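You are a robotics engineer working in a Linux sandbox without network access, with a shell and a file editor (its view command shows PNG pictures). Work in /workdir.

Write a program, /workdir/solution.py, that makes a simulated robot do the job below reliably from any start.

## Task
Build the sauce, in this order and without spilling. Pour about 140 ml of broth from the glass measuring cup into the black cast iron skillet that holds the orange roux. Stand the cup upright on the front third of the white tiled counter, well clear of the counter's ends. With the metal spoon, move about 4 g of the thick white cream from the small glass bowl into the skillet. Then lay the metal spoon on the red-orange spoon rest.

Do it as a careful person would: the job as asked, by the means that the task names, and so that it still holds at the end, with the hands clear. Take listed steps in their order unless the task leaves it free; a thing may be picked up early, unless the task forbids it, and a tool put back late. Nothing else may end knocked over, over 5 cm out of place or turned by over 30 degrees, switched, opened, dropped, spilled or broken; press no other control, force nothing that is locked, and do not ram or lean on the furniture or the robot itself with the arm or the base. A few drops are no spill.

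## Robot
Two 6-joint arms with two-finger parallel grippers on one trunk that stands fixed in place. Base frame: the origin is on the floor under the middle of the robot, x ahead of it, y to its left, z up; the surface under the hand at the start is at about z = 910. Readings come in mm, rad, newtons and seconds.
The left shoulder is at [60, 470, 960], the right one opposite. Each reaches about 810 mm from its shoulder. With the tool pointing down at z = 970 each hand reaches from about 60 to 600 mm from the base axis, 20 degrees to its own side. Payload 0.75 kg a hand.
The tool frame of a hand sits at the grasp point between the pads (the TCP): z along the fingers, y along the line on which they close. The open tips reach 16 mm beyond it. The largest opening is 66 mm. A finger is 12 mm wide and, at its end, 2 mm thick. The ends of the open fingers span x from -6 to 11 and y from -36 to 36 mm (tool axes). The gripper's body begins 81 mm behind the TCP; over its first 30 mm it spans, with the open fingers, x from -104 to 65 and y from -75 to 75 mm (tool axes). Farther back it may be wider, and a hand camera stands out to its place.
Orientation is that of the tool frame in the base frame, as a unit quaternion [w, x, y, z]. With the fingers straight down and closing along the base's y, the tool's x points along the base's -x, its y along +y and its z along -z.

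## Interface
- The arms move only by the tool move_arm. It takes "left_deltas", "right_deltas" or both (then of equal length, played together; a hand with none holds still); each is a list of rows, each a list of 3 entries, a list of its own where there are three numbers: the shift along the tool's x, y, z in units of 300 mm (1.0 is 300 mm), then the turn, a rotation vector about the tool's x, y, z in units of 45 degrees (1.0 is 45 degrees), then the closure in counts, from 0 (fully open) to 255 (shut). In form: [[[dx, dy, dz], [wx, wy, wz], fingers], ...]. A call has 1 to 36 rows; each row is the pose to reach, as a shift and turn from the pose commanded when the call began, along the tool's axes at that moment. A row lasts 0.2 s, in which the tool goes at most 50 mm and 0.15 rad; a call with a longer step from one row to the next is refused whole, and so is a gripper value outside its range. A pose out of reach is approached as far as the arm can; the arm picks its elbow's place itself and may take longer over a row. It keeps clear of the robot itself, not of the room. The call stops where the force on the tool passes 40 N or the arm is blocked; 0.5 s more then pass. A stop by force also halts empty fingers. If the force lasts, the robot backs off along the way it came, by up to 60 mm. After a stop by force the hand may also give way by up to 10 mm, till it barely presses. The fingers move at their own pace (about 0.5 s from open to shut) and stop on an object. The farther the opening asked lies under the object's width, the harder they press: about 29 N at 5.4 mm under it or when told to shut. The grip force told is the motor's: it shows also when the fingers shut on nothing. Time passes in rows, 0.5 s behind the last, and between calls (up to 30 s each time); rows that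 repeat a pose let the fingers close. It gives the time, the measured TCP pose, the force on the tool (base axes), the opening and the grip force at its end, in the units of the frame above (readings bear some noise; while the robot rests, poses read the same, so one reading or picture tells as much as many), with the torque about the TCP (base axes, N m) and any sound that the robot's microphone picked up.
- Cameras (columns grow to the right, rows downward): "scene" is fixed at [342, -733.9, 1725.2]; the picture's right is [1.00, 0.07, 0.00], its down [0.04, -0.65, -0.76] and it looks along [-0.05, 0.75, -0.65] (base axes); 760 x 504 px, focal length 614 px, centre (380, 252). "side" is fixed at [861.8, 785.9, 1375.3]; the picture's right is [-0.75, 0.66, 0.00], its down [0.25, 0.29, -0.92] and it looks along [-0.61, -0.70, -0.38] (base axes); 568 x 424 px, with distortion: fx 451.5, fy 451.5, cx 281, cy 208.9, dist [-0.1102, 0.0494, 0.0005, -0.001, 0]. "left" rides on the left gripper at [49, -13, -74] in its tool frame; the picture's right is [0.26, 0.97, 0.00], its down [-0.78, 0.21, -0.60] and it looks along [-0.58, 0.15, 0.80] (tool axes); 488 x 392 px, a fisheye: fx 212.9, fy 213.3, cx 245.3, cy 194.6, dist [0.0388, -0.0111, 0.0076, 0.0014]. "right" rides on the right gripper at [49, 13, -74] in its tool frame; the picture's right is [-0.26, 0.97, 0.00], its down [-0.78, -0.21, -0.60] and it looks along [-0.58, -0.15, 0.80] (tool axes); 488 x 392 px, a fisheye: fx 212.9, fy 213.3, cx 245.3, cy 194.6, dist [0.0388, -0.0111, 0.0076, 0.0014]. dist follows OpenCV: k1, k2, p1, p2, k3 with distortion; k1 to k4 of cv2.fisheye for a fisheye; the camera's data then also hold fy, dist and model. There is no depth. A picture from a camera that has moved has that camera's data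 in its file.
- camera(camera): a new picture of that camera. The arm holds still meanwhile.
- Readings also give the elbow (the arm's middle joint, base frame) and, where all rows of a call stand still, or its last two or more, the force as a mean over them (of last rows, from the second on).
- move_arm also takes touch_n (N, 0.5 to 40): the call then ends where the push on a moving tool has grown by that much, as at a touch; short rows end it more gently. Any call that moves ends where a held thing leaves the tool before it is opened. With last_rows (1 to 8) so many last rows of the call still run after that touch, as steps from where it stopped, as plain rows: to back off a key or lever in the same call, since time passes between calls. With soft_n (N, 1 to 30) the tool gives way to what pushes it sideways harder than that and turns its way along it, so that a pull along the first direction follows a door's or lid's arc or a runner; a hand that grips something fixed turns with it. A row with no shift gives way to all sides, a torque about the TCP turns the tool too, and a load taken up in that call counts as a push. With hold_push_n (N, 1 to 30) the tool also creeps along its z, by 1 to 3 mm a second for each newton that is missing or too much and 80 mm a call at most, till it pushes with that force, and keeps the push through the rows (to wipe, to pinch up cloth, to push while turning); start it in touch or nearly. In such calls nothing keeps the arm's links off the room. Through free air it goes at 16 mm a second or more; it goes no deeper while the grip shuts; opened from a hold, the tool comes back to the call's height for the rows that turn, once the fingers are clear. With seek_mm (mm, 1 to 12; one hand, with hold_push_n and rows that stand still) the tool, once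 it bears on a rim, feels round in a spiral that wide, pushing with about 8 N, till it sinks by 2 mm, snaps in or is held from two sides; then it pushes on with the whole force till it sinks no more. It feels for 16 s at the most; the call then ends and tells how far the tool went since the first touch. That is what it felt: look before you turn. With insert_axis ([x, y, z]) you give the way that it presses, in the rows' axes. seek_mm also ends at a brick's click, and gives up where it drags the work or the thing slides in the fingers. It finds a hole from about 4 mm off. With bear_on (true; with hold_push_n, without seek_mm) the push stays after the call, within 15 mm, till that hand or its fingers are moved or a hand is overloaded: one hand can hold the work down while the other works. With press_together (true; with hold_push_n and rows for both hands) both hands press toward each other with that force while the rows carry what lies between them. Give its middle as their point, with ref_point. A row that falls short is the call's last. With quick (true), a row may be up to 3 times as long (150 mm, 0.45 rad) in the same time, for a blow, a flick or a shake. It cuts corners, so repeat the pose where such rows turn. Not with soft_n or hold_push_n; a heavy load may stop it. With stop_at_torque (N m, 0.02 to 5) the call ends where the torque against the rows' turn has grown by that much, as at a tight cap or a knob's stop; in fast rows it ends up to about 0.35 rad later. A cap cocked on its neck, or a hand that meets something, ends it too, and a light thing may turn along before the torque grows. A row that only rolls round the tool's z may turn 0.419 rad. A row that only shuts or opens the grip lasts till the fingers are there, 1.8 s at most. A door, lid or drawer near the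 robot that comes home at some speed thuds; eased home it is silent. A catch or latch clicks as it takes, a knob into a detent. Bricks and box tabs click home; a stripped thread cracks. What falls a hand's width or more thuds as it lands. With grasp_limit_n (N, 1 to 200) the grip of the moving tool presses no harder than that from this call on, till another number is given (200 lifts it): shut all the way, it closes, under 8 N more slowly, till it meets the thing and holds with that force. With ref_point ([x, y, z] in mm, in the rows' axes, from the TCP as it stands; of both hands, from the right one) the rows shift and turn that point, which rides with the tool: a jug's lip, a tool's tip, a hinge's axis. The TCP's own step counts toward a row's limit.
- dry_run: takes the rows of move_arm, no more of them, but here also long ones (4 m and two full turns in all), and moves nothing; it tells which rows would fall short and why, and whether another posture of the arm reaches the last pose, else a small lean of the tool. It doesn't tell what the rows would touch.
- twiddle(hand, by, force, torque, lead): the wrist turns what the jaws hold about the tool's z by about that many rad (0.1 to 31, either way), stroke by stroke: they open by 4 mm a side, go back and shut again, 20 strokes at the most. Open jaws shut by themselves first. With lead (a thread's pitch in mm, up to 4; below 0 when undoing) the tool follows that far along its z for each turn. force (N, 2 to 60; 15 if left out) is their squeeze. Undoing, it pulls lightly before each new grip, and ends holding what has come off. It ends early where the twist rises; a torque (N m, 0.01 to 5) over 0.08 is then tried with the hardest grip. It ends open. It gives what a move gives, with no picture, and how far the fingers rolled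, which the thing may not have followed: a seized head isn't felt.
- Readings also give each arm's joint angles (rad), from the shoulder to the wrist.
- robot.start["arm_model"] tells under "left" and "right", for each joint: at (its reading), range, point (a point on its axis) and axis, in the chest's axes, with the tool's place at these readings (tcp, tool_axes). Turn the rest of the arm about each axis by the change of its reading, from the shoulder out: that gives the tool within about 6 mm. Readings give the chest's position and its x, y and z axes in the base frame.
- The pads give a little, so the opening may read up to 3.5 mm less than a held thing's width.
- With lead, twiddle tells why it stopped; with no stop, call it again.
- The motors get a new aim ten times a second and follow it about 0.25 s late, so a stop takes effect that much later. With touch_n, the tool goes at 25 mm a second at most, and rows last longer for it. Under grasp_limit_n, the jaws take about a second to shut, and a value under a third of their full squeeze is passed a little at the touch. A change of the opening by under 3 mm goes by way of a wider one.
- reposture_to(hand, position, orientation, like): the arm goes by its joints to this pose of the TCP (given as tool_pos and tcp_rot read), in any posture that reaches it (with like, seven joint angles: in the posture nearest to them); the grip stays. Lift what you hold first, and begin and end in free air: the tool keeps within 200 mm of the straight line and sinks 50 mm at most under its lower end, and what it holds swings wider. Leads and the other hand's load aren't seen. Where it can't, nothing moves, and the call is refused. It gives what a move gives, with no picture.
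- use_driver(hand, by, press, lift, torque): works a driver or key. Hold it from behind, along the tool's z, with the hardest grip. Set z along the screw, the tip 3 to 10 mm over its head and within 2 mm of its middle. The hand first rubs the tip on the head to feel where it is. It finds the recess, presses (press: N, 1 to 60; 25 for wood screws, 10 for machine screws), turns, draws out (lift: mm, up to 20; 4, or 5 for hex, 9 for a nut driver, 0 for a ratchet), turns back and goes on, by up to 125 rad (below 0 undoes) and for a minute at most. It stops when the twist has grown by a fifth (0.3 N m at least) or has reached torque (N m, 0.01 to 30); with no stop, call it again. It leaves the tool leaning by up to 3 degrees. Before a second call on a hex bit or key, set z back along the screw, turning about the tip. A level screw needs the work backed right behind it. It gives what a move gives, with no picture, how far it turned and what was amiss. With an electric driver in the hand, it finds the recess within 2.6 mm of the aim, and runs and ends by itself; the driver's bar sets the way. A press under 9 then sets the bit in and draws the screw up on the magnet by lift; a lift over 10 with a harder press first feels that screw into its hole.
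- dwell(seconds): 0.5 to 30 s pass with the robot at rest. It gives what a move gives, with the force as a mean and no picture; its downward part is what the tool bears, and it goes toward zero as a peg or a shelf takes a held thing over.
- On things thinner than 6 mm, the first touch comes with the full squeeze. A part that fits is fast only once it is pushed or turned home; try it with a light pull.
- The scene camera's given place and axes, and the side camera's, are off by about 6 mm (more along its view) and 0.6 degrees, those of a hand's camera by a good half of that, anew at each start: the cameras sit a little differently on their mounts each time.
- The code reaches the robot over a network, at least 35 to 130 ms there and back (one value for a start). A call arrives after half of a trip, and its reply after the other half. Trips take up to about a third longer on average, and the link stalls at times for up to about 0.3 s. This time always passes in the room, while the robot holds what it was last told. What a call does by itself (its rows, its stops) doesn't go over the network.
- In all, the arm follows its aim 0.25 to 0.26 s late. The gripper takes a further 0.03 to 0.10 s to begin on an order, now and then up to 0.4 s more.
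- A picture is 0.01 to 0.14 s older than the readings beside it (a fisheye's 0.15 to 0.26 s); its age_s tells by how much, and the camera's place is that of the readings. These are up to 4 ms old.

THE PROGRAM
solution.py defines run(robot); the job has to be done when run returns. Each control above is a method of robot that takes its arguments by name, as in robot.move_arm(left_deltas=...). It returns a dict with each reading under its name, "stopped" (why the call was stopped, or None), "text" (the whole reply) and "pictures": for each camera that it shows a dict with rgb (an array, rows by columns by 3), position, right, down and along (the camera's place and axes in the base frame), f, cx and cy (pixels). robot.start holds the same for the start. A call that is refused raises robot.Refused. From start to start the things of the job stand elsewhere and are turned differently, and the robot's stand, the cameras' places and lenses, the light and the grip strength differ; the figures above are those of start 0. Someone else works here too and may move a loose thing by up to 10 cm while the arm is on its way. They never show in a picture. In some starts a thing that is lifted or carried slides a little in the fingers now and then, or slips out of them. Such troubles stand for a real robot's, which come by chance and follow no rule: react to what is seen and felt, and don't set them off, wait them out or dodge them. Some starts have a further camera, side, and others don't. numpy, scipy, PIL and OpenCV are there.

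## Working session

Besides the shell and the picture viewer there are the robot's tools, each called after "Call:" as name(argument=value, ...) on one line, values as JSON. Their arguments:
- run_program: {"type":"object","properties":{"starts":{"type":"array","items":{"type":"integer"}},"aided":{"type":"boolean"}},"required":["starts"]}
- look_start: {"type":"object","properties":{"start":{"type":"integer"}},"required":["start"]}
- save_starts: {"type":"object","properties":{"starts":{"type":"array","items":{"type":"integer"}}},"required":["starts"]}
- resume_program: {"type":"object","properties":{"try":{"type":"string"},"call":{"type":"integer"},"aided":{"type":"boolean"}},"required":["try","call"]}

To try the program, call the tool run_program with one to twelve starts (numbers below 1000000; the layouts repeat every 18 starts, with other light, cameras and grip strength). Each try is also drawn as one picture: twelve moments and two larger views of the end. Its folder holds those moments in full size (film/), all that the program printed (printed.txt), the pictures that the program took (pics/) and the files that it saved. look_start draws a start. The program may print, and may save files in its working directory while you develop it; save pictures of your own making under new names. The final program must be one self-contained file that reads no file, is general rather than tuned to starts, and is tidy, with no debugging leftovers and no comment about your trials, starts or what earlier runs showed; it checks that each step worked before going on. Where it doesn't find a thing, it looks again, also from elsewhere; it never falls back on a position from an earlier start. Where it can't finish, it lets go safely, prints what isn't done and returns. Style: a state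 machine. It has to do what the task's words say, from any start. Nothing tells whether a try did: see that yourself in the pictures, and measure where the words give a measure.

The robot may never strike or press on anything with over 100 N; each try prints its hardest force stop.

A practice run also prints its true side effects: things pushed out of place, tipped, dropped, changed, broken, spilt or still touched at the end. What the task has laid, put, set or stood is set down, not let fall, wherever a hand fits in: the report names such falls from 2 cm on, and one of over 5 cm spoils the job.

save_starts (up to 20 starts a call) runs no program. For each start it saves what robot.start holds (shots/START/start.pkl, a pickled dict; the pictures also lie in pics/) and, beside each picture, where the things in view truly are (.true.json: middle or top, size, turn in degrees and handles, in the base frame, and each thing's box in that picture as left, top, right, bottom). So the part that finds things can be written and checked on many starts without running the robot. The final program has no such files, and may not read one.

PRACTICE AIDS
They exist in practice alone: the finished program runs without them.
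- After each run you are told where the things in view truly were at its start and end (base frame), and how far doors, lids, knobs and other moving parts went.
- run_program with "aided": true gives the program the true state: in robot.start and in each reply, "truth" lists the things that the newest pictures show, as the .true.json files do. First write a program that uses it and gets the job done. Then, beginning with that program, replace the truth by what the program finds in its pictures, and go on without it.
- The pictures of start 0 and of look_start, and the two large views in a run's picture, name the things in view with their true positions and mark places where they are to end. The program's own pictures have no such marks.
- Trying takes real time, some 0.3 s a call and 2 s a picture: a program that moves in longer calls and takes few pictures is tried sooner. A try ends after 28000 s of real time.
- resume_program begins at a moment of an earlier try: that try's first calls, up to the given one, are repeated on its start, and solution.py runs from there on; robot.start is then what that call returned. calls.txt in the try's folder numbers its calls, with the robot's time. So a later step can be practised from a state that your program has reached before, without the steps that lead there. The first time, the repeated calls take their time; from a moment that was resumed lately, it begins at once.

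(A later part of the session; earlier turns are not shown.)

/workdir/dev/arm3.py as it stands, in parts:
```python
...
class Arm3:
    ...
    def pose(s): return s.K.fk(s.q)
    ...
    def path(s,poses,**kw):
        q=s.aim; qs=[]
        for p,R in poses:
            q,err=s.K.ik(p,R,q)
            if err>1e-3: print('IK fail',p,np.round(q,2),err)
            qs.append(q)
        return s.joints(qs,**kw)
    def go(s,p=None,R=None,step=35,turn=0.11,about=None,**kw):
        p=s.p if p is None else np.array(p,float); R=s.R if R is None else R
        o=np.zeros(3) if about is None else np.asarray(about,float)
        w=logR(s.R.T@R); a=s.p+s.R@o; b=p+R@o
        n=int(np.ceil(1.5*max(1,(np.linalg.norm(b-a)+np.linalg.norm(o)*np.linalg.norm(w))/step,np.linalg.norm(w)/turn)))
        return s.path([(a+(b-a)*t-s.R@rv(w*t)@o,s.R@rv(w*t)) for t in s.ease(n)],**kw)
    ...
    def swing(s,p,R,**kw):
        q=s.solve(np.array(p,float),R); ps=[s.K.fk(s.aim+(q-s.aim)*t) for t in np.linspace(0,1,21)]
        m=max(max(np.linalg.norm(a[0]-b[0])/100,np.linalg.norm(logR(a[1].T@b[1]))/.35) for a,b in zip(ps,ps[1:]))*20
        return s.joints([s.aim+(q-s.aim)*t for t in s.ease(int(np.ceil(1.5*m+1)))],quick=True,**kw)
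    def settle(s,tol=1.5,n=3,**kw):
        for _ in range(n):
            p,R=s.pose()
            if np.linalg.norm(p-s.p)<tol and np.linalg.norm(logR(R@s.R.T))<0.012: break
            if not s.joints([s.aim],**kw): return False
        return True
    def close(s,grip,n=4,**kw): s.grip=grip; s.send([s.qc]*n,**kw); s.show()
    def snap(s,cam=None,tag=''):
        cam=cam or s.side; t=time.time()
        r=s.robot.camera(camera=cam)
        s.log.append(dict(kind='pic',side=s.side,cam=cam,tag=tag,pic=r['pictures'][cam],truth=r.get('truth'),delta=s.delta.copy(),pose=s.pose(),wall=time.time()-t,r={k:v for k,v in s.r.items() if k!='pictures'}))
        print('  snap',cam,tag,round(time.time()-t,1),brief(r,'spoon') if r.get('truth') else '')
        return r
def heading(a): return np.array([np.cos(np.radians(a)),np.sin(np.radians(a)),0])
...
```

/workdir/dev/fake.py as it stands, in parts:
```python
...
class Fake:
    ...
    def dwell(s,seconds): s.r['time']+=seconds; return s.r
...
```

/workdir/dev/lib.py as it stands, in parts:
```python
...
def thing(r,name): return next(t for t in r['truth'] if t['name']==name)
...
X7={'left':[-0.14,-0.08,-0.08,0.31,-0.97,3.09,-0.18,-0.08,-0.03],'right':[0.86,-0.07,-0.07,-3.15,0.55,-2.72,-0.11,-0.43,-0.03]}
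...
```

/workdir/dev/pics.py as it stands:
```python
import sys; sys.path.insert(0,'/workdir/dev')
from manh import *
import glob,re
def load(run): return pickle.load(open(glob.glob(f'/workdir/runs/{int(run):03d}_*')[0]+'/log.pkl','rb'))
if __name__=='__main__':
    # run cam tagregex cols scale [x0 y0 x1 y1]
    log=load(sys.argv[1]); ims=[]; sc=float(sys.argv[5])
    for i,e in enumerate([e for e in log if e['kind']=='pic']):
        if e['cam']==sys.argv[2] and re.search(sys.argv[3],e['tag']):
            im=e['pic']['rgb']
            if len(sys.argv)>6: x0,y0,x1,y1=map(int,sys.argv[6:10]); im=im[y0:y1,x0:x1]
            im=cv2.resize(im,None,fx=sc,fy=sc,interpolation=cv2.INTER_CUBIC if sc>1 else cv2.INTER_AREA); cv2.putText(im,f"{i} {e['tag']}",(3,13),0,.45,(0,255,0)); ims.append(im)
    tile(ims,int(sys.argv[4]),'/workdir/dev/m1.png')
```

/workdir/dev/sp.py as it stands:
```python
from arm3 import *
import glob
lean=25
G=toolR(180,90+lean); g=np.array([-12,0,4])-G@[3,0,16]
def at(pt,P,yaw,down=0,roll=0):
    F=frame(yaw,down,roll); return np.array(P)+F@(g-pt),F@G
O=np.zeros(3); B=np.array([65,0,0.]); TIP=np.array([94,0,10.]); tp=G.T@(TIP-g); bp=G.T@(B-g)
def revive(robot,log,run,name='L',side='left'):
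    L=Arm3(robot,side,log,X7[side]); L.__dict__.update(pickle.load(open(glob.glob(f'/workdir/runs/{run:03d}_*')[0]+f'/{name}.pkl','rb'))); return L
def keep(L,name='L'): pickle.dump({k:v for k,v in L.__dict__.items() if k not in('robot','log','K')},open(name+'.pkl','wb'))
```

View /workdir/dev/m1.png

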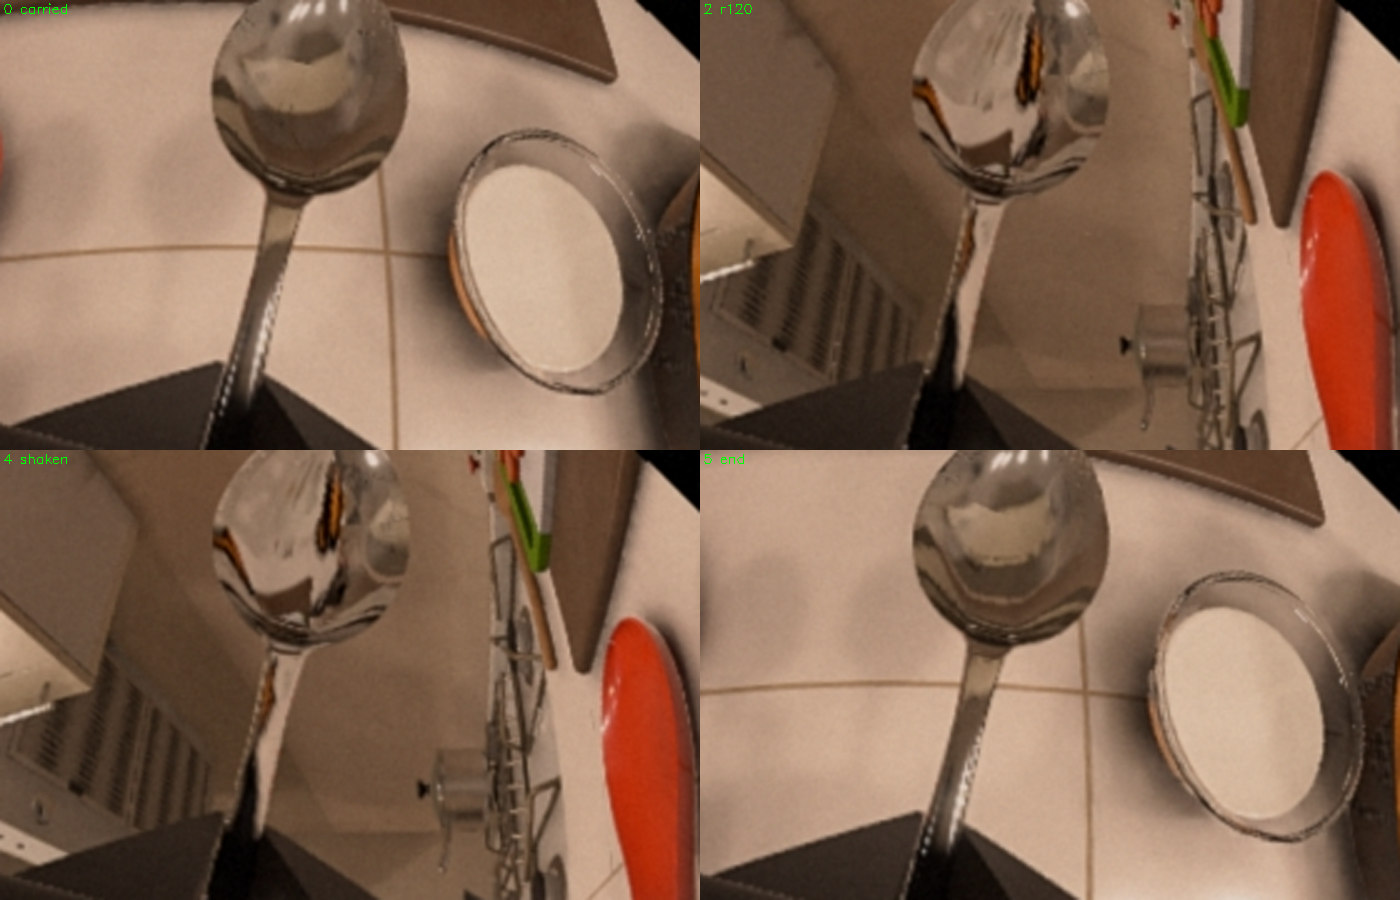

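```bash
cd /workdir; cat runs/010_start7/calls.txt | head -14; python - <<'EOF'
import json,glob
for f in glob.glob('/workdir/shots/7/pics/*scene.true.json'):
    for t in json.load(open(f))['things']:
        if t['name'] in('spoon','prep bowl','measuring cup','cast iron skillet','spoon rest'): print(t)
EOF
python dev/pics.py 10 left 'dip' 3 1.3
```

```text
1 1.8 s move_arm
2 1.9 s camera
3 3.3 s move_arm
4 4.3 s move_arm
5 6.2 s move_arm
6 7.8 s move_arm
7 9.9 s move_arm
8 10.0 s camera
9 13.9 s move_arm
10 14.9 s move_arm
11 15.9 s move_arm
12 19.1 s move_arm
13 19.2 s camera
14 23.2 s move_arm
{'name': 'measuring cup', 'centre': [370.0, -210.0, 959.0], 'size': [128.0, 99.0, 97.0], 'yaw': -135.0, 'tilt': 0, 'foot_top_z': [910.0, 1007.0], 'handles': [[329.0, -251.0, 965.0]], 'box': [398, 371, 468, 453]}
{'name': 'cast iron skillet', 'centre': [315.0, -35.0, 935.0], 'size': [386.0, 254.0, 50.0], 'yaw': -135.0, 'tilt': 0, 'foot_top_z': [910.0, 960.0], 'handles': [[222.0, -128.0, 951.0]], 'box': [297, 239, 483, 410]}
{'name': 'spoon', 'centre': [365.0, 367.0, 919.0], 'size': [189.0, 39.0, 18.0], 'yaw': 167.0, 'tilt': 0, 'foot_top_z': [910.0, 928.0], 'handles': [[391.0, 361.0, 918.0]], 'box': [350, 151, 439, 173]}
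{'name': 'prep bowl', 'centre': [380.0, 210.0, 932.0], 'size': [114.0, 111.0, 44.0], 'yaw': -90.0, 'tilt': 0, 'foot_top_z': [910.0, 954.0], 'box': [379, 188, 438, 237]}
{'name': 'spoon rest', 'centre': [360.0, 485.0, 917.0], 'size': [98.0, 230.0, 14.0], 'yaw': -90.0, 'tilt': 0, 'foot_top_z': [910.0, 924.0], 'box': [335, 106, 440, 138]}
```

View /workdir/runs/010_start7/film.png

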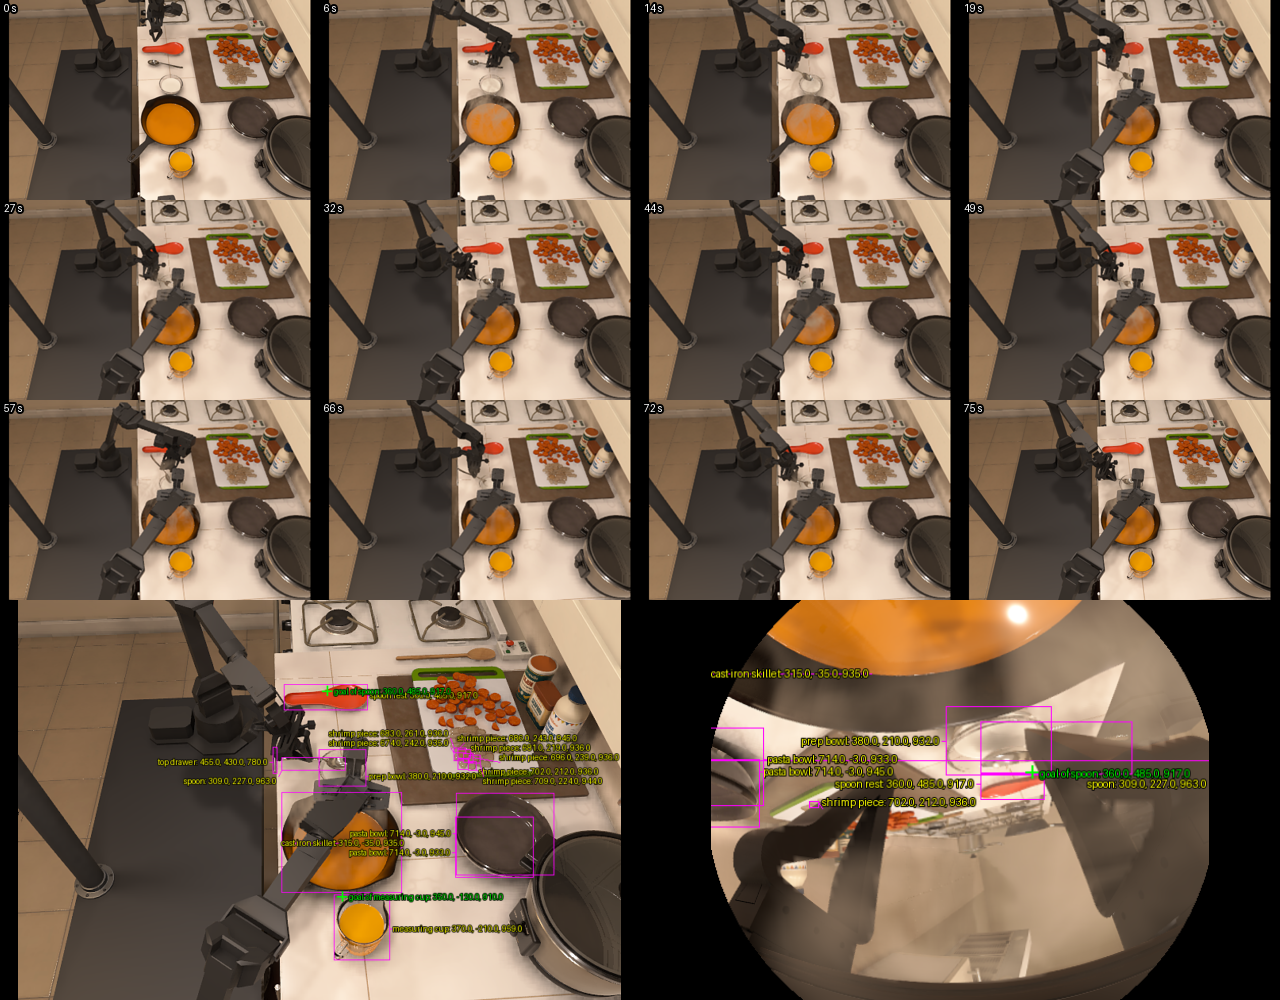

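```bash
cd /workdir; cat >> dev/sp.py <<'EOF'
def revive_at(robot,log,run,call,side='left'):
    old=pickle.load(open(glob.glob(f'/workdir/runs/{run:03d}_*')[0]+'/log.pkl','rb'))[:call]
    e=[e for e in old if e['kind']=='move' and e['side']==side][-1]
    L=Arm3(robot,side,log,X7[side]); L.qc=e['qc'].copy(); L.dirn=e['dirn'].copy(); L.grip=255
    L.lag=np.column_stack([[0,.008,-.004,0,.008,0],[.003,.013,.007,.003,.004,.003]]); return L
def spline(keys,n):
    keys=np.array(keys,float); out=[]
    for a,b,k in zip(keys,keys[1:],n): out+=[a+(b-a)*t for t in np.arange(1,k+1)/k]
    return out
EOF
cat > solution.py <<'EOF'
import sys,time; sys.path.insert(0,'/workdir/dev')
from sp import *
def run(robot):
    log=[]; t0=time.time()
    try:
        L=revive_at(robot,log,10,11)
        b=np.array([380,210,910.]); y=-15; d=heading(y); n=heading(y+90)
        T=lambda u,z,dn,v=0,roll=0: at(TIP,b+d*u+n*v+[0,0,z],y,dn,roll)
        def seq(keys,n,**kw): L.path([T(*k) for k in spline(keys,n)],**kw)
        OUT=(35,58,-2,0,0)
        L.go(*T(*OUT),about=tp); L.settle(); L.snap(tag='clean')
        seq([OUT,(36,45,14,0,0),(35,19,15,0,0)],[4,6],hold=3); L.snap(tag='1dip'); robot.dwell(seconds=12); L.snap(tag='1held')
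        seq([(35,19,15,0,0),(41,28,8,0,0),(44,40,0,0,0),OUT],[14,12,5]); L.snap(tag='1out')
        seq([OUT,(-15,50,55,0,0),(-15,5,55,0,0),(18,5,52,0,0),(24,8,28,0,0)],[9,5,6,6]); L.snap(tag='2dip')
        seq([(24,8,28,0,0),(24,50,28,0,0)],[1],quick=True,hold=0); L.snap(tag='2up')
        L.go(*T(*OUT),about=tp); L.snap(tag='2out')
        seq([OUT,(0,45,35,0,0),(0,12,35,0,0),(22,12,28,0,0),(10,12,32,15,0),(0,12,35,0,0),(10,12,32,-15,0),(24,10,25,0,0)],[6,4,2,2,2,2,2]); L.snap(tag='3dip')
        seq([(24,10,25,0,0),(36,32,5,0,0),OUT],[1,1],quick=True); L.snap(tag='3out')
        seq([OUT,(8,42,22,0,0),(8,22,22,0,0),(38,24,11,0,0),(42,40,0,0,0),OUT],[4,4,3,3,2]); L.snap(tag='4out')
    finally:
        pickle.dump(log,open('log.pkl','wb')); print('wall',time.time()-t0)
EOF
```

```text
(no output)
```

Call:
resume_program(try="runs/010_start7", call=11, aided=true)

```text
start 7: the program ran to its end; ended at 61 s after 20 calls; force stops 0; side effects: spilled 3 ml or g; dessert spoon is still touched; something was spilt; picture: runs/013_start7/film.png
truly, at the start (base frame, mm): measuring cup middle [370.0, -210.0, 959.0], turned -135.0 degrees; cast iron skillet middle [315.0, -35.0, 935.0], turned -135.0 degrees; front counter top [350.0, -120.0, 910.0], turned -90.0 degrees; spoon middle [365.0, 367.0, 919.0], turned 167.0 degrees; prep bowl middle [380.0, 210.0, 932.0], turned -90.0 degrees; spoon rest middle [360.0, 485.0, 917.0], turned -90.0 degrees; roasted chilli middle [546.0, -441.0, 938.0], turned -52.0 degrees; roasted chilli middle [543.0, -546.0, 938.0], turned 50.0 degrees; roasted chilli middle [616.0, -461.0, 939.0], turned -110.0 degrees; roasted chilli middle [609.0, -575.0, 938.0], turned 125.0 degrees; wooden board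 middle [615.0, -565.0, 919.0], turned -89.0 degrees; sausage half slice middle [656.0, 362.0, 935.0], turned -178.0 degrees; sausage slice middle [645.0, 427.0, 935.0], turned -23.0 degrees; top drawer middle [455.0, 430.0, 780.0], slid to 0.0 (shut 0.0, open 475.0); shrimp piece middle [670.0, 295.0, 936.0], turned 179.0 degrees; sausage half slice middle [661.0, 406.0, 934.0], turned 100.0 degrees
truly, at the end (base frame, mm): measuring cup middle [370.0, -210.0, 959.0], turned -135.0 degrees; cast iron skillet middle [315.0, -35.0, 935.0], turned -135.0 degrees; front counter top [350.0, -120.0, 910.0], turned -90.0 degrees; spoon middle [309.0, 226.0, 962.0], turned -14.0 degrees; prep bowl middle [378.0, 211.0, 932.0], turned -88.0 degrees; spoon rest middle [360.0, 485.0, 917.0], turned -90.0 degrees; top drawer middle [455.0, 430.0, 780.0], slid to 0.0 (shut 0.0, open 475.0); roasted chilli middle [546.0, -441.0, 938.0], turned -52.0 degrees; roasted chilli middle [543.0, -546.0, 938.0], turned 50.0 degrees; shrimp piece middle [674.0, 242.0, 935.0], turned -102.0 degrees; shrimp piece middle [670.0, 295.0, 936.0], turned 179.0 degrees; roasted chilli middle [616.0, -461.0, 939.0], turned -110.0 degrees; shrimp piece middle [681.0, 219.0, 936.0], turned -61.0 degrees; shrimp piece middle [678.0, 278.0, 935.0], turned 176.0 degrees; sausage half slice middle [656.0, 362.0, 935.0], turned -178.0 degrees; shrimp piece middle [683.0, 261.0, 936.0], turned 176.0 degrees
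truly, parts that move: top drawer slides from 0 (shut) to 475 (open) mm: 0 at the start, 0 to 0 on the way, 0 at the end; second drawer slides from 0 (shut) to 475 (open) mm: 0 at the start, 0 to 0 on the way, 0 at the end
2.23] 
  snap left 1out 4.9 {'centre': [310.0, 227.0, 962.0], 'yaw': -15.0, 'tilt': 2, 'foot_top_z': [950.0, 974.0], 'handles': [[284.0, 233.0, 962.0]]}
t=47.6 w34 l aim [308.  229.3 978.6] err [ 2.  -0.3 -0.9] rot [-0.2  0.3 -0.3] dir [ 1 -1  1 -1 -1  1] lag [ -5  24 -12   1  12 -10] sag [-1 11 -4 -2  9 -5] b [ 3 13  7  3  3  3] F [11.7, -10.1, 2.0] w 6.5 q [ 0.75  0.03  1.82  0.03  1.34 -2.67] 
  snap left 2dip 7.5 {'centre': [313.0, 226.0, 963.0], 'yaw': -15.0, 'tilt': 31, 'foot_top_z': [907.0, 1020.0], 'handles': [[291.0, 232.0, 977.0]]}
t=48.5 w8 l aim [ 308.   229.3 1020.6] err [-1.7 -0.2 -2.3] rot [0.1 0.1 0.2] dir [ 1 -1 -1 -1  1  1] lag [-1 21 10  1  0 -2] sag [ 2  9  1 -2  5  0] b [ 3 13  9  3  4  3] F [2.7, 0.0, -9.3] w 6.5 q [ 0.76 -0.01  1.72  0.03  1.48 -2.64] 
  snap left 2up 5.4 {'centre': [309.0, 227.0, 1005.0], 'yaw': -15.0, 'tilt': 30, 'foot_top_z': [949.0, 1061.0], 'handles': [[287.0, 232.0, 1018.0]]}
t=50.9 w30 l aim [302.1 230.9 971.2] err [1.2 0.1 1. ] rot [-0.2 -0.3 -0.1] dir [ 1 -1  1 -1 -1  1] lag [-5 17 -6  0  3 -7] sag [-1  5  3 -3 -1 -3] b [ 3 13  8  3  4  3] F [8.2, -10.4, 1.8] w 6.5 q [ 0.95 -0.24  2.2  -0.4   0.83 -2.24] 
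  snap left 2out 4.4 {'centre': [312.0, 227.0, 964.0], 'yaw': -15.0, 'tilt': 2, 'foot_top_z': [954.0, 974.0], 'handles': [[286.0, 234.0, 964.0]]}
t=55.8 w44 l aim [305.  230.1 975.4] err [-0.3 -0.7 -1.8] rot [ 0.3  0.4 -0.2] dir [-1 -1  1 -1 -1 -1] lag [ 3 23 -7  0  6 -3] sag [ 0 10  1 -3  2 -5] b [ 3 13  8  3  4  3] F [9.7, -12.1, 2.1] w 6.8 q [ 0.78 -0.01  1.87  0.    1.28 -2.63] 
  snap left 3dip 14.7 {'centre': [308.0, 227.0, 960.0], 'yaw': -15.0, 'tilt': 28, 'foot_top_z': [908.0, 1012.0], 'handles': [[286.0, 233.0, 972.0]]}
t=57.1 w15 l aim [302.1 230.9 971.2] err [0.7 0.4 1.1] rot [-0.3 -0.   0.2] dir [ 1 -1  1 -1 -1  1] lag [-7 18 -7  3  4 -9] sag [-3  6  2  0  0 -6] b [ 3 13  8  3  4  3] F [8.4, -10.0, 1.7] w 6.5 q [ 0.95 -0.24  2.2  -0.4   0.84 -2.24] 
  snap left 3out 5.0 {'centre': [311.0, 227.0, 964.0], 'yaw': -15.0, 'tilt': 2, 'foot_top_z': [954.0, 974.0], 'handles': [[286.0, 234.0, 964.0]]}
t=61.2 w46 l aim [302.1 230.9 971.2] err [-1.7 -0.8 -0.1] rot [-0.   0.1  0.3] dir [ 1 -1  1 -1  1  1] lag [ 1 17 -6  0  1  3] sag [ 2  4  3 -2  3  2] b [ 3 13  8  3  3  3] F [8.6, -9.1, -0.8] w 6.5 q [ 0.96 -0.23  2.2  -0.4   0.84 -2.22] 
  snap left 4out 4.8 {'centre': [309.0, 226.0, 962.0], 'yaw': -14.0, 'tilt': 1, 'foot_top_z': [952.0, 973.0], 'handles': [[283.0, 232.0, 962.0]]}
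wall 301.98227548599243
```

```bash
cd /workdir; python dev/pics.py 13 left '.' 4 2 200 0 380 130
```

```text
(no output)
```

View /workdir/dev/m1.png

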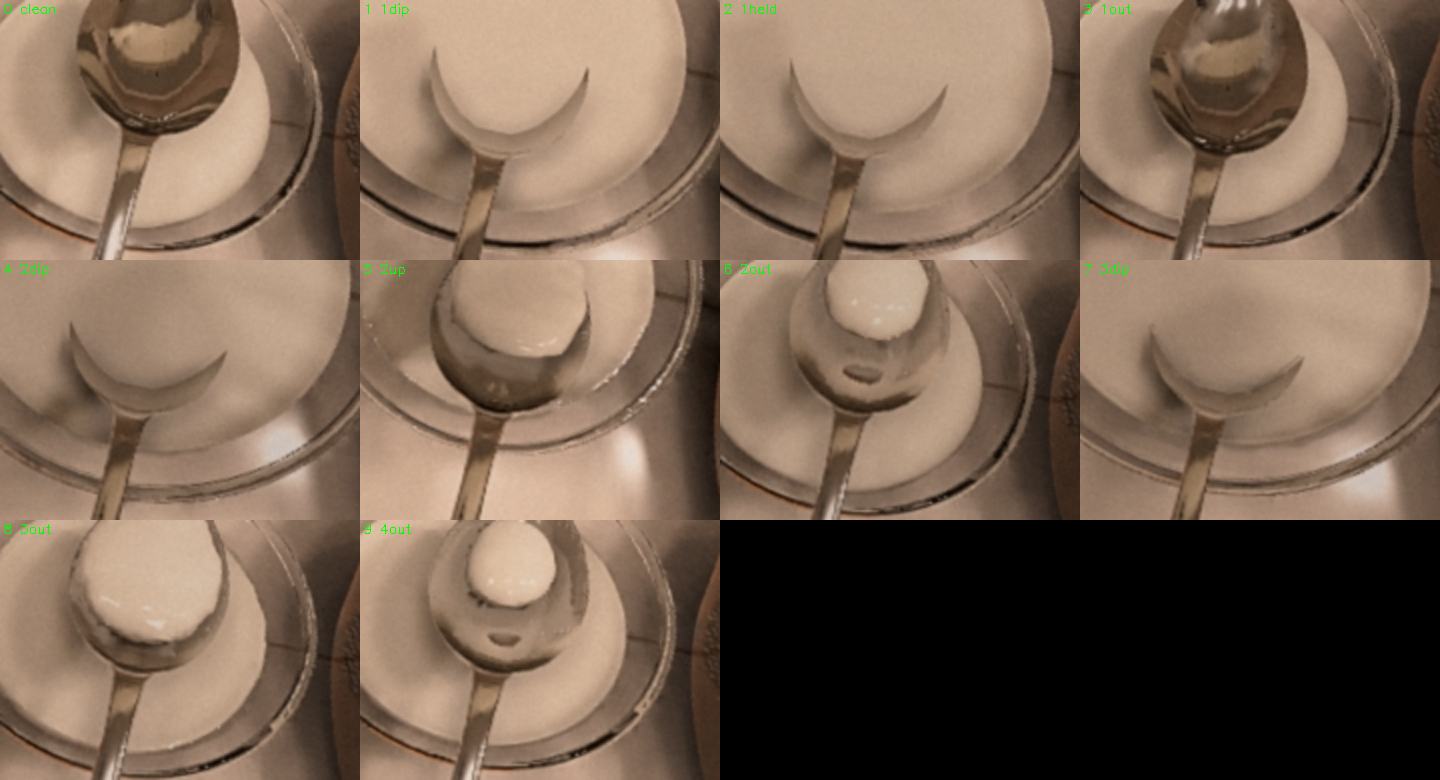

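```bash
cd /workdir; python - <<'EOF'
import sys; sys.path.insert(0,'dev')
from pics import *
for run in(10,13):
    log=load(run); t=None
    for e in log:
        if e['kind']=='move' and e['side']=='left':
            n=len(e['rows']); b=[x for x in e['r']['truth'] if x['name']=='prep bowl']
            print(run,e['r']['time'],n,round(e['wall']/(n*.2+.5),1),b and (b[0]['centre'],b[0]['yaw'],b[0]['tilt']),[l for l in e['r']['text'].split('\n') if not l.startswith(('time','left','right','chest'))])
EOF
cat > solution.py <<'EOF'
import sys,time; sys.path.insert(0,'/workdir/dev')
from sp import *
def run(robot):
    log=[]; t0=time.time()
    try:
        L=revive_at(robot,log,10,11)
        b=np.array([380,210,910.]); y=-15; d=heading(y); n=heading(y+90)
        T=lambda u,z,dn,v=0,roll=0: at(TIP,b+d*u+n*v+[0,0,z],y,dn,roll)
        def seq(keys,n,**kw):
            L.path([T(*k) for k in spline(keys,n)],quiet=True,**kw); e=log[-1]; s=thing(L.r,'spoon'); bw=thing(L.r,'prep bowl')
            a=np.radians(s['tilt']); c=np.array(s['centre'])-b
            print(keys[-1],'cost',round(e['wall']/(len(e['rows'])*.2+.5),1),'tip u,z',round(c@d+94*np.cos(a)+np.sin(a),1),round(c[2]-94*np.sin(a)+np.cos(a),1),s['tilt'],bw['centre'],bw['yaw'],'lag',np.round((L.q-L.delta-L.qc)*1000),L.r['left_force'])
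        L.go(*T(-15,50,50),about=tp); L.settle()
        k=(-15,50,50)
        for k2,m in(((-15,22,50),4),((-15,14,50),2),((-15,10,50),2),((15,10,50),5),((-15,10,50),5),((-15,7,50),2),((15,7,50),5),((-15,7,50),5),((-15,4,50),2),((-15,1,50),2),((15,1,50),5)):
            seq([k,k2],[m],hold=1,learn=False); k=k2
        L.snap(tag='in')
    finally:
        pickle.dump(log,open('log.pkl','wb')); print('wall',time.time()-t0)
EOF
```

```text
10 1.8 6 1.0 ([380.0, 210.0, 932.0], -90.0, 0) []
10 3.3 4 1.0 ([380.0, 210.0, 932.0], -90.0, 0) []
10 4.3 2 1.1 ([380.0, 210.0, 932.0], -90.0, 0) []
10 6.2 6 1.0 ([380.0, 210.0, 932.0], -90.0, 0) []
10 7.8 4 3.1 ([380.0, 210.0, 932.0], -90.0, 0) []
10 9.9 8 1.3 ([380.0, 210.0, 932.0], -90.0, 0) []
10 13.9 16 1.3 ([380.0, 210.0, 932.0], -90.0, 0) []
10 14.9 2 3.2 ([380.0, 210.0, 932.0], -90.0, 0) []
10 15.9 2 1.3 ([380.0, 210.0, 932.0], -90.0, 0) []
10 23.2 17 2.0 ([380.0, 210.0, 932.0], -90.0, 0) []
10 26.8 14 1.7 ([380.0, 210.0, 932.0], -90.0, 0) []
10 29.0 8 2.7 ([380.0, 210.0, 932.0], -90.0, 0) []
10 32.4 14 1.5 ([380.0, 210.0, 932.0], -90.0, 0) []
10 36.2 25 0.8 ([380.0, 210.0, 932.0], -90.0, 0) []
10 38.0 5 1.4 ([380.0, 210.0, 932.0], -90.0, 0) []
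10 39.8 6 6.1 ([377.0, 210.0, 935.0], -90.0, 6) []
10 44.0 18 2.0 ([380.0, 210.0, 932.0], -90.0, 0) []
10 47.2 12 1.9 ([380.0, 210.0, 932.0], -90.0, 0) []
10 49.4 8 2.1 ([380.0, 210.0, 932.0], -90.0, 0) []
10 52.8 14 2.3 ([380.0, 210.0, 932.0], -90.0, 0) []
10 56.6 25 1.1 ([380.0, 210.0, 932.0], -90.0, 0) []
10 59.6 11 1.5 ([380.0, 210.0, 932.0], -90.0, 0) []
10 61.6 7 3.3 ([380.0, 210.0, 932.0], -90.0, 0) []
10 65.6 17 2.8 ([380.0, 210.0, 932.0], -90.0, 0) []
10 69.4 15 2.8 ([380.0, 210.0, 932.0], -90.0, 0) []
10 71.6 8 2.4 ([380.0, 210.0, 932.0], -90.0, 0) []
10 75.0 14 2.9 ([380.0, 210.0, 932.0], -90.0, 0) []
13 18.3 9 2.0 ([380.0, 210.0, 932.0], -90.0, 0) []
13 21.6 13 4.3 ([380.0, 210.0, 932.0], -90.0, 0) []
13 41.5 32 3.0 ([380.0, 210.0, 932.0], -90.0, 0) []
13 47.6 27 5.7 ([380.0, 210.0, 932.0], -89.0, 0) []
13 48.5 1 11.2 ([380.0, 210.0, 932.0], -89.0, 0) []
13 50.9 9 13.2 ([380.0, 210.0, 932.0], -89.0, 0) []
13 55.8 21 9.3 ([378.0, 211.0, 932.0], -88.0, 0) []
13 57.1 3 14.0 ([378.0, 211.0, 932.0], -88.0, 0) []
13 61.2 17 11.8 ([378.0, 211.0, 932.0], -88.0, 0) []
```

Call:
resume_program(try="runs/010_start7", call=11, aided=true)

```text
start 7: the program ran to its end; ended at 35 s after 13 calls; force stops 0; side effects: dessert spoon is still touched; picture: runs/014_start7/film.png
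truly, at the start (base frame, mm): measuring cup middle [370.0, -210.0, 959.0], turned -135.0 degrees; cast iron skillet middle [315.0, -35.0, 935.0], turned -135.0 degrees; front counter top [350.0, -120.0, 910.0], turned -90.0 degrees; spoon middle [365.0, 367.0, 919.0], turned 167.0 degrees; prep bowl middle [380.0, 210.0, 932.0], turned -90.0 degrees; spoon rest middle [360.0, 485.0, 917.0], turned -90.0 degrees; roasted chilli middle [546.0, -441.0, 938.0], turned -52.0 degrees; roasted chilli middle [543.0, -546.0, 938.0], turned 50.0 degrees; roasted chilli middle [616.0, -461.0, 939.0], turned -110.0 degrees; roasted chilli middle [609.0, -575.0, 938.0], turned 125.0 degrees; wooden board middle [615.0, -565.0, 919.0], turned -89.0 degrees; sausage half slice middle [656.0, 362.0, 935.0], turned -178.0 degrees; sausage slice middle [645.0, 427.0, 935.0], turned -23.0 degrees; top drawer middle [455.0, 430.0, 780.0], slid to 0.0 (shut 0.0, open 475.0); shrimp piece middle [670.0, 295.0, 936.0], turned 179.0 degrees; sausage half slice middle [661.0, 406.0, 934.0], turned 100.0 degrees
truly, at the end (base frame, mm): measuring cup middle [370.0, -210.0, 959.0], turned -135.0 degrees; cast iron skillet middle [315.0, -35.0, 935.0], turned -135.0 degrees; front counter top [350.0, -120.0, 910.0], turned -90.0 degrees; spoon middle [328.0, 221.0, 985.0], turned -15.0 degrees; prep bowl middle [377.0, 211.0, 932.0], turned -90.0 degrees; spoon rest middle [360.0, 485.0, 917.0], turned -90.0 degrees; top drawer middle [455.0, 430.0, 780.0], slid to 0.0 (shut 0.0, open 475.0); roasted chilli middle [546.0, -441.0, 938.0], turned -52.0 degrees; roasted chilli middle [543.0, -546.0, 938.0], turned 50.0 degrees; shrimp piece middle [674.0, 242.0, 935.0], turned -102.0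 degrees; shrimp piece middle [670.0, 295.0, 936.0], turned 179.0 degrees; shrimp piece middle [681.0, 219.0, 936.0], turned -61.0 degrees; shrimp piece middle [678.0, 278.0, 935.0], turned 176.0 degrees; shrimp piece middle [683.0, 261.0, 936.0], turned 176.0 degrees; shrimp piece middle [686.0, 243.0, 945.0], turned -121.0 degrees; sausage half slice middle [656.0, 362.0, 935.0], turned -178.0 degrees
truly, parts that move: top drawer slides from 0 (shut) to 475 (open) mm: 0 at the start, 0 to 0 on the way, 0 at the end
t=17.7 w4 l aim [ 299.2  231.7 1053.1] err [0.7 0.2 0.2] rot [-0.2 -0.3 -0. ] dir [-1  1 -1  1  1 -1] lag [ 2 -6  3 -5  0  0] sag [-1  7 -4 -1  4 -2] b [ 3 13  7  3  4  3] F [-12.4, 7.3, -7.3] w 7.0 q [ 0.68  0.18  1.42  0.18  1.93 -2.69] 
(-15, 22, 50) cost 5.8 tip u,z -20.3 25.6 50 [380.0, 210.0, 932.0] -90.0 lag [  1.  -6. -11.   1.   8.   4.] [2.1, -1.0, 5.7]
(-15, 14, 50) cost 8.4 tip u,z -20.3 17.6 50 [380.0, 210.0, 932.0] -90.0 lag [ 1. -8. -9. -1.  7.  4.] [2.9, -1.6, 6.6]
(-15, 10, 50) cost 5.9 tip u,z -20.3 14.6 50 [379.0, 210.0, 933.0] -91.0 lag [  1.  -7. -11.  -0.   7.   4.] [2.0, -1.7, 6.5]
(15, 10, 50) cost 7.2 tip u,z 9.1 12.6 50 [380.0, 210.0, 932.0] -91.0 lag [ 5. -4.  4.  1. -4.  4.] [-14.8, 10.5, -6.1]
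(-15, 10, 50) cost 6.7 tip u,z -19.1 9.6 50 [378.0, 210.0, 932.0] -91.0 lag [ -6.  29. -12.  -6.   5.  -4.] [14.6, -10.8, 3.6]
(-15, 7, 50) cost 4.1 tip u,z -20.0 7.6 50 [377.0, 211.0, 933.0] -90.0 lag [-2. 24. -7. -5.  2. -0.] [13.4, -9.1, 2.8]
(15, 7, 50) cost 13.7 tip u,z 8.8 9.6 50 [378.0, 211.0, 932.0] -89.0 lag [ 2. -4.  3.  2.  1.  2.] [-14.2, 8.8, -6.4]
(-15, 7, 50) cost 8.4 tip u,z -19.1 7.6 50 [377.0, 211.0, 932.0] -90.0 lag [ -2.  29. -16.  -8.   7.  -2.] [15.4, -10.6, 3.4]
(-15, 4, 50) cost 4.8 tip u,z -19.1 5.6 50 [377.0, 211.0, 933.0] -90.0 lag [  3.  26. -14.  -6.   8.   3.] [14.2, -10.6, 3.6]
(-15, 1, 50) cost 2.7 tip u,z -18.8 4.7 49 [376.0, 211.0, 933.0] -90.0 lag [  2.  23. -14.  -5.   8.   5.] [12.4, -8.9, 3.1]
(15, 1, 50) cost 9.7 tip u,z 9.3 4.7 49 [377.0, 211.0, 932.0] -90.0 lag [ 5. -6.  6.  2. -5.  7.] [-13.4, 8.6, -6.2]
  snap left in 3.9 {'centre': [328.0, 221.0, 985.0], 'yaw': -15.0, 'tilt': 49, 'foot_top_z': [907.0, 1062.0], 'handles': [[312.0, 225.0, 1005.0]]}
wall 122.4038314819336
```

```bash
cd /workdir; cat > solution.py <<'EOF'
import sys,time,os; sys.path.insert(0,'/workdir/dev')
from sp import *
import sp
def run(robot):
    log=[]; t0=time.time(); print(os.getcwd(),time.strftime('%X'))
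    try: var=int(os.path.basename(os.getcwd())[:3])%3
    except ValueError: var=0
    try:
        L=Arm3(robot,'left',log,X7['left'])
        t=thing(robot.start,'spoon'); c=np.array(t['centre'][:2]+[910.])
        L.swing(*at(O,c+[0,0,50],t['yaw']),grip=150); t=thing(L.r,'spoon'); c=np.array(t['centre'][:2]+[910.])
        L.go(*at(O,c+[0,0,12],t['yaw']),step=20); L.settle()
        L.go(*at(O,c,t['yaw']),step=4)
        L.close(255)
        L.go(*at(O,c+[0,0,90],t['yaw']),step=20)
        b=np.array([380,210,910.]); y=-15; d=heading(y); n=heading(y+90)
        T=lambda u,z,dn,v=0,roll=0: at(TIP,b+d*u+n*v+[0,0,z],y,dn,roll)
        def seq(keys,n,**kw): L.path([T(*k) for k in spline(keys,n)],**kw)
        L.swing(*T(0,75,35)); L.go(*T(-3,42,40),about=tp,step=15); L.settle()
        s=thing(L.r,'spoon'); p,R=L.pose(); F=R@G.T; off=np.array(s['centre'])-(p+F@([0,0,9]-g)); print('offset',off,s['tilt']); b=b-off
        L.go(*T(-3,42,40),about=tp); L.snap(tag='pre')
        z=(14,20,9)[var]; print('depth',z)
        seq([(-3,42,40),(0,z,38),(22,z+1,26),(34,30,12),(34,55,-2)],[3,3,2,2],hold=3); L.snap(tag='out')
        w=np.array([400,340,910.])
        L.go(*at(TIP,b+d*34+[0,0,85],y,-4),step=25,about=tp,hold=0)
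        L.go(*at(B,w+[0,0,110],y,-4),step=30,about=tp); L.snap(tag='carried')
        L.go(*at(B,w+[0,0,110],y,10,50),about=bp,hold=0,turn=.14); L.snap(tag='r50')
        L.go(*at(B,w+[0,0,110],y,10,100),about=bp,hold=3,turn=.14); L.snap(tag='r100')
        robot.dwell(seconds=2); L.snap(tag='r100b')
        L.go(*at(B,w+[0,-45,90],y,-4),about=bp,turn=.14); L.snap(tag='end')
    finally:
        pickle.dump(log,open('log.pkl','wb')); print('wall',time.time()-t0)
EOF
python dev/fake.py 7 | grep -E 'FAKE|fail|rror'
```

```text
(no output)
```

Call:
run_program(starts=[7,7,7], aided=true)

```text
start 7: the program ran to its end; ended at 39 s after 25 calls; force stops 0; side effects: dessert spoon is still touched; picture: runs/015_start7/film.png
truly, at the start (base frame, mm): measuring cup middle [370.0, -210.0, 959.0], turned -135.0 degrees; cast iron skillet middle [315.0, -35.0, 935.0], turned -135.0 degrees; front counter top [350.0, -120.0, 910.0], turned -90.0 degrees; spoon middle [365.0, 367.0, 919.0], turned 167.0 degrees; prep bowl middle [380.0, 210.0, 932.0], turned -90.0 degrees; spoon rest middle [360.0, 485.0, 917.0], turned -90.0 degrees; roasted chilli middle [546.0, -441.0, 938.0], turned -52.0 degrees; roasted chilli middle [543.0, -546.0, 938.0], turned 50.0 degrees; roasted chilli middle [616.0, -461.0, 939.0], turned -110.0 degrees; roasted chilli middle [609.0, -575.0, 938.0], turned 125.0 degrees; wooden board middle [615.0, -565.0, 919.0], turned -89.0 degrees; sausage half slice middle [656.0, 362.0, 935.0], turned -178.0 degrees; sausage slice middle [645.0, 427.0, 935.0], turned -23.0 degrees; top drawer middle [455.0, 430.0, 780.0], slid to 0.0 (shut 0.0, open 475.0); shrimp piece middle [670.0, 295.0, 936.0], turned 179.0 degrees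; sausage half slice middle [661.0, 406.0, 934.0], turned 100.0 degrees
truly, at the end (base frame, mm): measuring cup middle [370.0, -210.0, 959.0], turned -135.0 degrees; cast iron skillet middle [315.0, -35.0, 935.0], turned -135.0 degrees; front counter top [350.0, -120.0, 910.0], turned -90.0 degrees; spoon middle [317.0, 316.0, 1002.0], turned -15.0 degrees; prep bowl middle [380.0, 210.0, 932.0], turned -90.0 degrees; spoon rest middle [360.0, 485.0, 917.0], turned -90.0 degrees; top drawer middle [455.0, 430.0, 780.0], slid to 0.0 (shut 0.0, open 475.0); roasted chilli middle [546.0, -441.0, 938.0], turned -52.0 degrees; roasted chilli middle [543.0, -546.0, 938.0], turned 50.0 degrees; sausage half slice middle [656.0, 362.0, 935.0], turned -178.0 degrees; sausage slice middle [645.0, 427.0, 935.0], turned -23.0 degrees; shrimp piece middle [670.0, 295.0, 936.0], turned 179.0 degrees; sausage half slice middle [661.0, 406.0, 934.0], turned 100.0 degrees; sausage half slice middle [677.0, 354.0, 935.0], turned 178.0 degrees; shrimp piece middle [678.0, 278.0, 935.0], turned 176.0 degrees; shrimp piece middle [674.0, 242.0, 935.0], turned -102.0 degrees
truly, parts that move: top drawer slides from 0 (shut) to 475 (open) mm: 0 at the start, 0 to 0 on the way, 0 at the end; second drawer slides from 0 (shut) to 475 (open) mm: 0 at the start, 0 to 0 on the way, 0 at the end
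entre': [308.0, 229.0, 1014.0], 'yaw': -15.0, 'tilt': 42, 'foot_top_z': [944.0, 1084.0], 'handles': [[289.0, 234.0, 1031.0]]}
depth 14
t=21.9 w11 l aim [311.3 230.5 963.9] err [-0.2  0.8 -0.1] rot [ 0.3 -0.  -0.1] dir [ 1 -1  1 -1 -1  1] lag [-2 17 -6 -3  8 -3] sag [ 1  4  0 -5  4  2] b [ 3 13  6  3  3  5] F [8.2, -10.3, 0.7] w 6.5 q [ 0.92 -0.2   2.2  -0.4   0.81 -2.25] 
  snap left out 3.2 {'centre': [320.0, 227.0, 955.0], 'yaw': -15.0, 'tilt': 1, 'foot_top_z': [945.0, 966.0], 'handles': [[294.0, 234.0, 955.0]]}
t=23.2 w2 l aim [311.2 230.6 989.8] err [-0.5  0.5 -2.3] rot [ 0.4  0.4 -0.2] dir [ 1 -1 -1 -1  1 -1] lag [-4 19  6  4  3 -4] sag [ 0  6  0 -1  6 -5] b [ 3 13  6  3  3  4] F [3.4, -0.3, -9.0] w 6.5 q [ 0.94 -0.25  2.17 -0.4   0.86 -2.26] 
t=25.4 w4 l aim [ 315.5  362.6 1031.2] err [-1.  -0.6  1.7] rot [-0.5 -0.3  0.2] dir [-1 -1  1  1  1 -1] lag [ 5  8 -4 -1  2  5] sag [ 2 -4  2  2  5  1] b [ 3 13  6  3  3  4] F [8.0, -6.5, 0.8] w 6.2 q [ 0.47 -0.59  2.28 -0.12  0.95 -2.88] 
  snap left carried 3.3 {'centre': [322.0, 358.0, 1025.0], 'yaw': -15.0, 'tilt': 3, 'foot_top_z': [1015.0, 1035.0], 'handles': [[297.0, 365.0, 1025.0]]}
t=28.1 w4 l aim [ 316.2  348.8 1046. ] err [ 1.1 -1.  -1.3] rot [-0.1 -0.2 -0.1] dir [ 1  1 -1 -1  1 -1] lag [ -1 -11   9   2  -5   9] sag [ 2  1  3 -1 -1  5] b [ 3 13  6  3  3  4] F [-3.6, 9.8, -4.4] w 5.9 q [ 0.98 -0.19  2.07 -0.82  1.58 -2.57] 
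  snap left r50 2.7 {'centre': [324.0, 351.0, 1036.0], 'yaw': -9.0, 'tilt': 50, 'foot_top_z': [991.0, 1081.0], 'handles': [[298.0, 356.0, 1043.0]]}
t=31.4 w6 l aim [ 312.8  345.8 1032.1] err [1.1 0.1 1.3] rot [-0.   0.3  0.1] dir [ 1  1  1 -1  1  1] lag [ -4 -15  -6   0  -7 -10] sag [-1 -2  0 -3 -3 -5] b [ 3 13  6  3  3  4] F [1.3, 0.9, 3.1] w 5.4 q [ 1.15  0.16  2.28 -1.29  1.9  -2.48] 
  snap left r100 3.5 {'centre': [318.0, 350.0, 1032.0], 'yaw': -5.0, 'tilt': 98, 'foot_top_z': [997.0, 1068.0], 'handles': [[292.0, 353.0, 1036.0]]}
  snap left r100b 2.7 {'centre': [318.0, 350.0, 1032.0], 'yaw': -5.0, 'tilt': 98, 'foot_top_z': [997.0, 1068.0], 'handles': [[292.0, 353.0, 1036.0]]}
t=38.8 w7 l aim [ 315.5  317.6 1011.2] err [-1.9  1.  -1.6] rot [0.3 0.6 0.3] dir [-1 -1  1  1 -1 -1] lag [ 4 10 -4 -5 11  4] sag [ 1 -3  2 -3  7  0] b [ 3 12  6  3  3  4] F [7.2, -8.3, 2.6] w 5.4 q [ 0.67 -0.48  2.28 -0.25  0.9  -2.62] 
  snap left end 5.7 {'centre': [317.0, 316.0, 1002.0], 'yaw': -15.0, 'tilt': 8, 'foot_top_z': [981.0, 1024.0], 'handles': [[291.0, 323.0, 1005.0]]}
wall 91.77424001693726
```

```bash
ls /workdir/runs
```

```text
002_start0
003_start7
004_start7
005_start7
006_start7
007_start7
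008_start7
009_start7
010_start7
011_start7
012_start7
013_start7
014_start7
015_start7
```

```bash
cd /workdir; python dev/pics.py 15 left '.' 4 2 200 0 380 150; grep -E 'offset|cwd|/' runs/015_start7/printed.txt | head -3; cut -c1-150 runs/015_start7/printed.txt | head -16
```

```text
/workdir/runs/015_start7 13:23:41
offset [-10.15176305   0.6085196    4.3375504 ] 43
/workdir/runs/015_start7 13:23:41
t=1.8 w2 l aim [385.9 362.2 977.2] err [1.6 0.4 1. ] rot [-0.3 -0.   0. ] dir [-1  1  1  1 -1 -1] lag [  1  -7 -14  -2   8   1] sag [-4  4 -6  3  2 -5
t=3.2 w1 l aim [385.9 362.2 939.2] err [-0.9 -1.   1. ] rot [ 0.2  0.  -0.3] dir [ 1  1  1 -1 -1 -1] lag [ -3  -7 -13   5  10   1] sag [ 0  3 -5  1  4
t=4.2 w1 l aim [385.9 362.2 939.2] err [-0.3  0.1 -0.5] rot [0.  0.3 0. ] dir [-1  1  1  1 -1 -1] lag [  2  -3 -13  -2  11   0] sag [-1  6 -5  1  6 -6
t=6.0 w2 l aim [385.9 362.2 927.2] err [-0.3 -0.2 -0.4] rot [-0.1  0.1  0. ] dir [-1  1  1  1 -1 -1] lag [  1  -3 -10   0   9  -1] sag [-2  7 -3  3  4
t=7.6 w5 l aim [385.9 362.2 927.2] err [-0.2  0.1 -0.6] rot [-0.  0.  0.] dir [-1  1  1  1 -1 -1] lag [  2  -2 -10  -2   8  -1] sag [-2  7 -3  3  4 -7
t=9.8 w3 l aim [ 385.9  362.2 1017.2] err [ 1.   0.2 -3.8] rot [0.2 0.4 0.4] dir [-1 -1 -1  1  1  1] lag [ 0 26  6  0 -4 -7] sag [-3 13 -3  4  2 -2] b
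t=13.6 w5 l aim [ 292.6  233.4 1057.2] err [-2.  -0.4 -1.2] rot [ 0.1 -0.2 -0.1] dir [ 1 -1  1  1 -1 -1] lag [ 0 19 -1 -2  1  5] sag [ 3  7  6  2 -4  
t=15.4 w5 l aim [ 296.1  232.5 1031.8] err [-0.6  1.6  3.5] rot [ 0.1 -0.2 -0.2] dir [-1  1  1  1  1 -1] lag [  6 -10  -4  -6   1   2] sag [ 3  4  4 -
t=16.4 w2 l aim [ 296.1  232.5 1031.8] err [1.1 0.8 1.1] rot [-0.  -0.1  0.1] dir [-1  1  1  1 -1  1] lag [ 2 -7 -6 -5  8 -7] sag [ 0  5  3 -1  4 -2] 
t=17.4 w2 l aim [ 296.1  232.5 1031.8] err [ 1.1 -0.3 -0. ] rot [-0.1 -0.2  0.5] dir [ 1  1  1  1 -1  1] lag [-4 -5 -5 -4  3  0] sag [-1  7  3 -1  1  
offset [-10.15176305   0.6085196    4.3375504 ] 43
t=18.6 w2 l aim [ 306.3  231.9 1027.4] err [ 0.8 -0.8  2.4] rot [-0.1 -0.5  0. ] dir [-1  1 -1 -1 -1 -1] lag [ 4 -7  3 -1  5  9] sag [ 1  6 -2 -3  2  
  snap left pre 2.5 {'centre': [308.0, 229.0, 1014.0], 'yaw': -15.0, 'tilt': 42, 'foot_top_z': [944.0, 1084.0], 'handles': [[289.0, 234.0, 1031.0]]}
depth 14
t=21.9 w11 l aim [311.3 230.5 963.9] err [-0.2  0.8 -0.1] rot [ 0.3 -0.  -0.1] dir [ 1 -1  1 -1 -1  1] lag [-2 17 -6 -3  8 -3] sag [ 1  4  0 -5  4  2]
```

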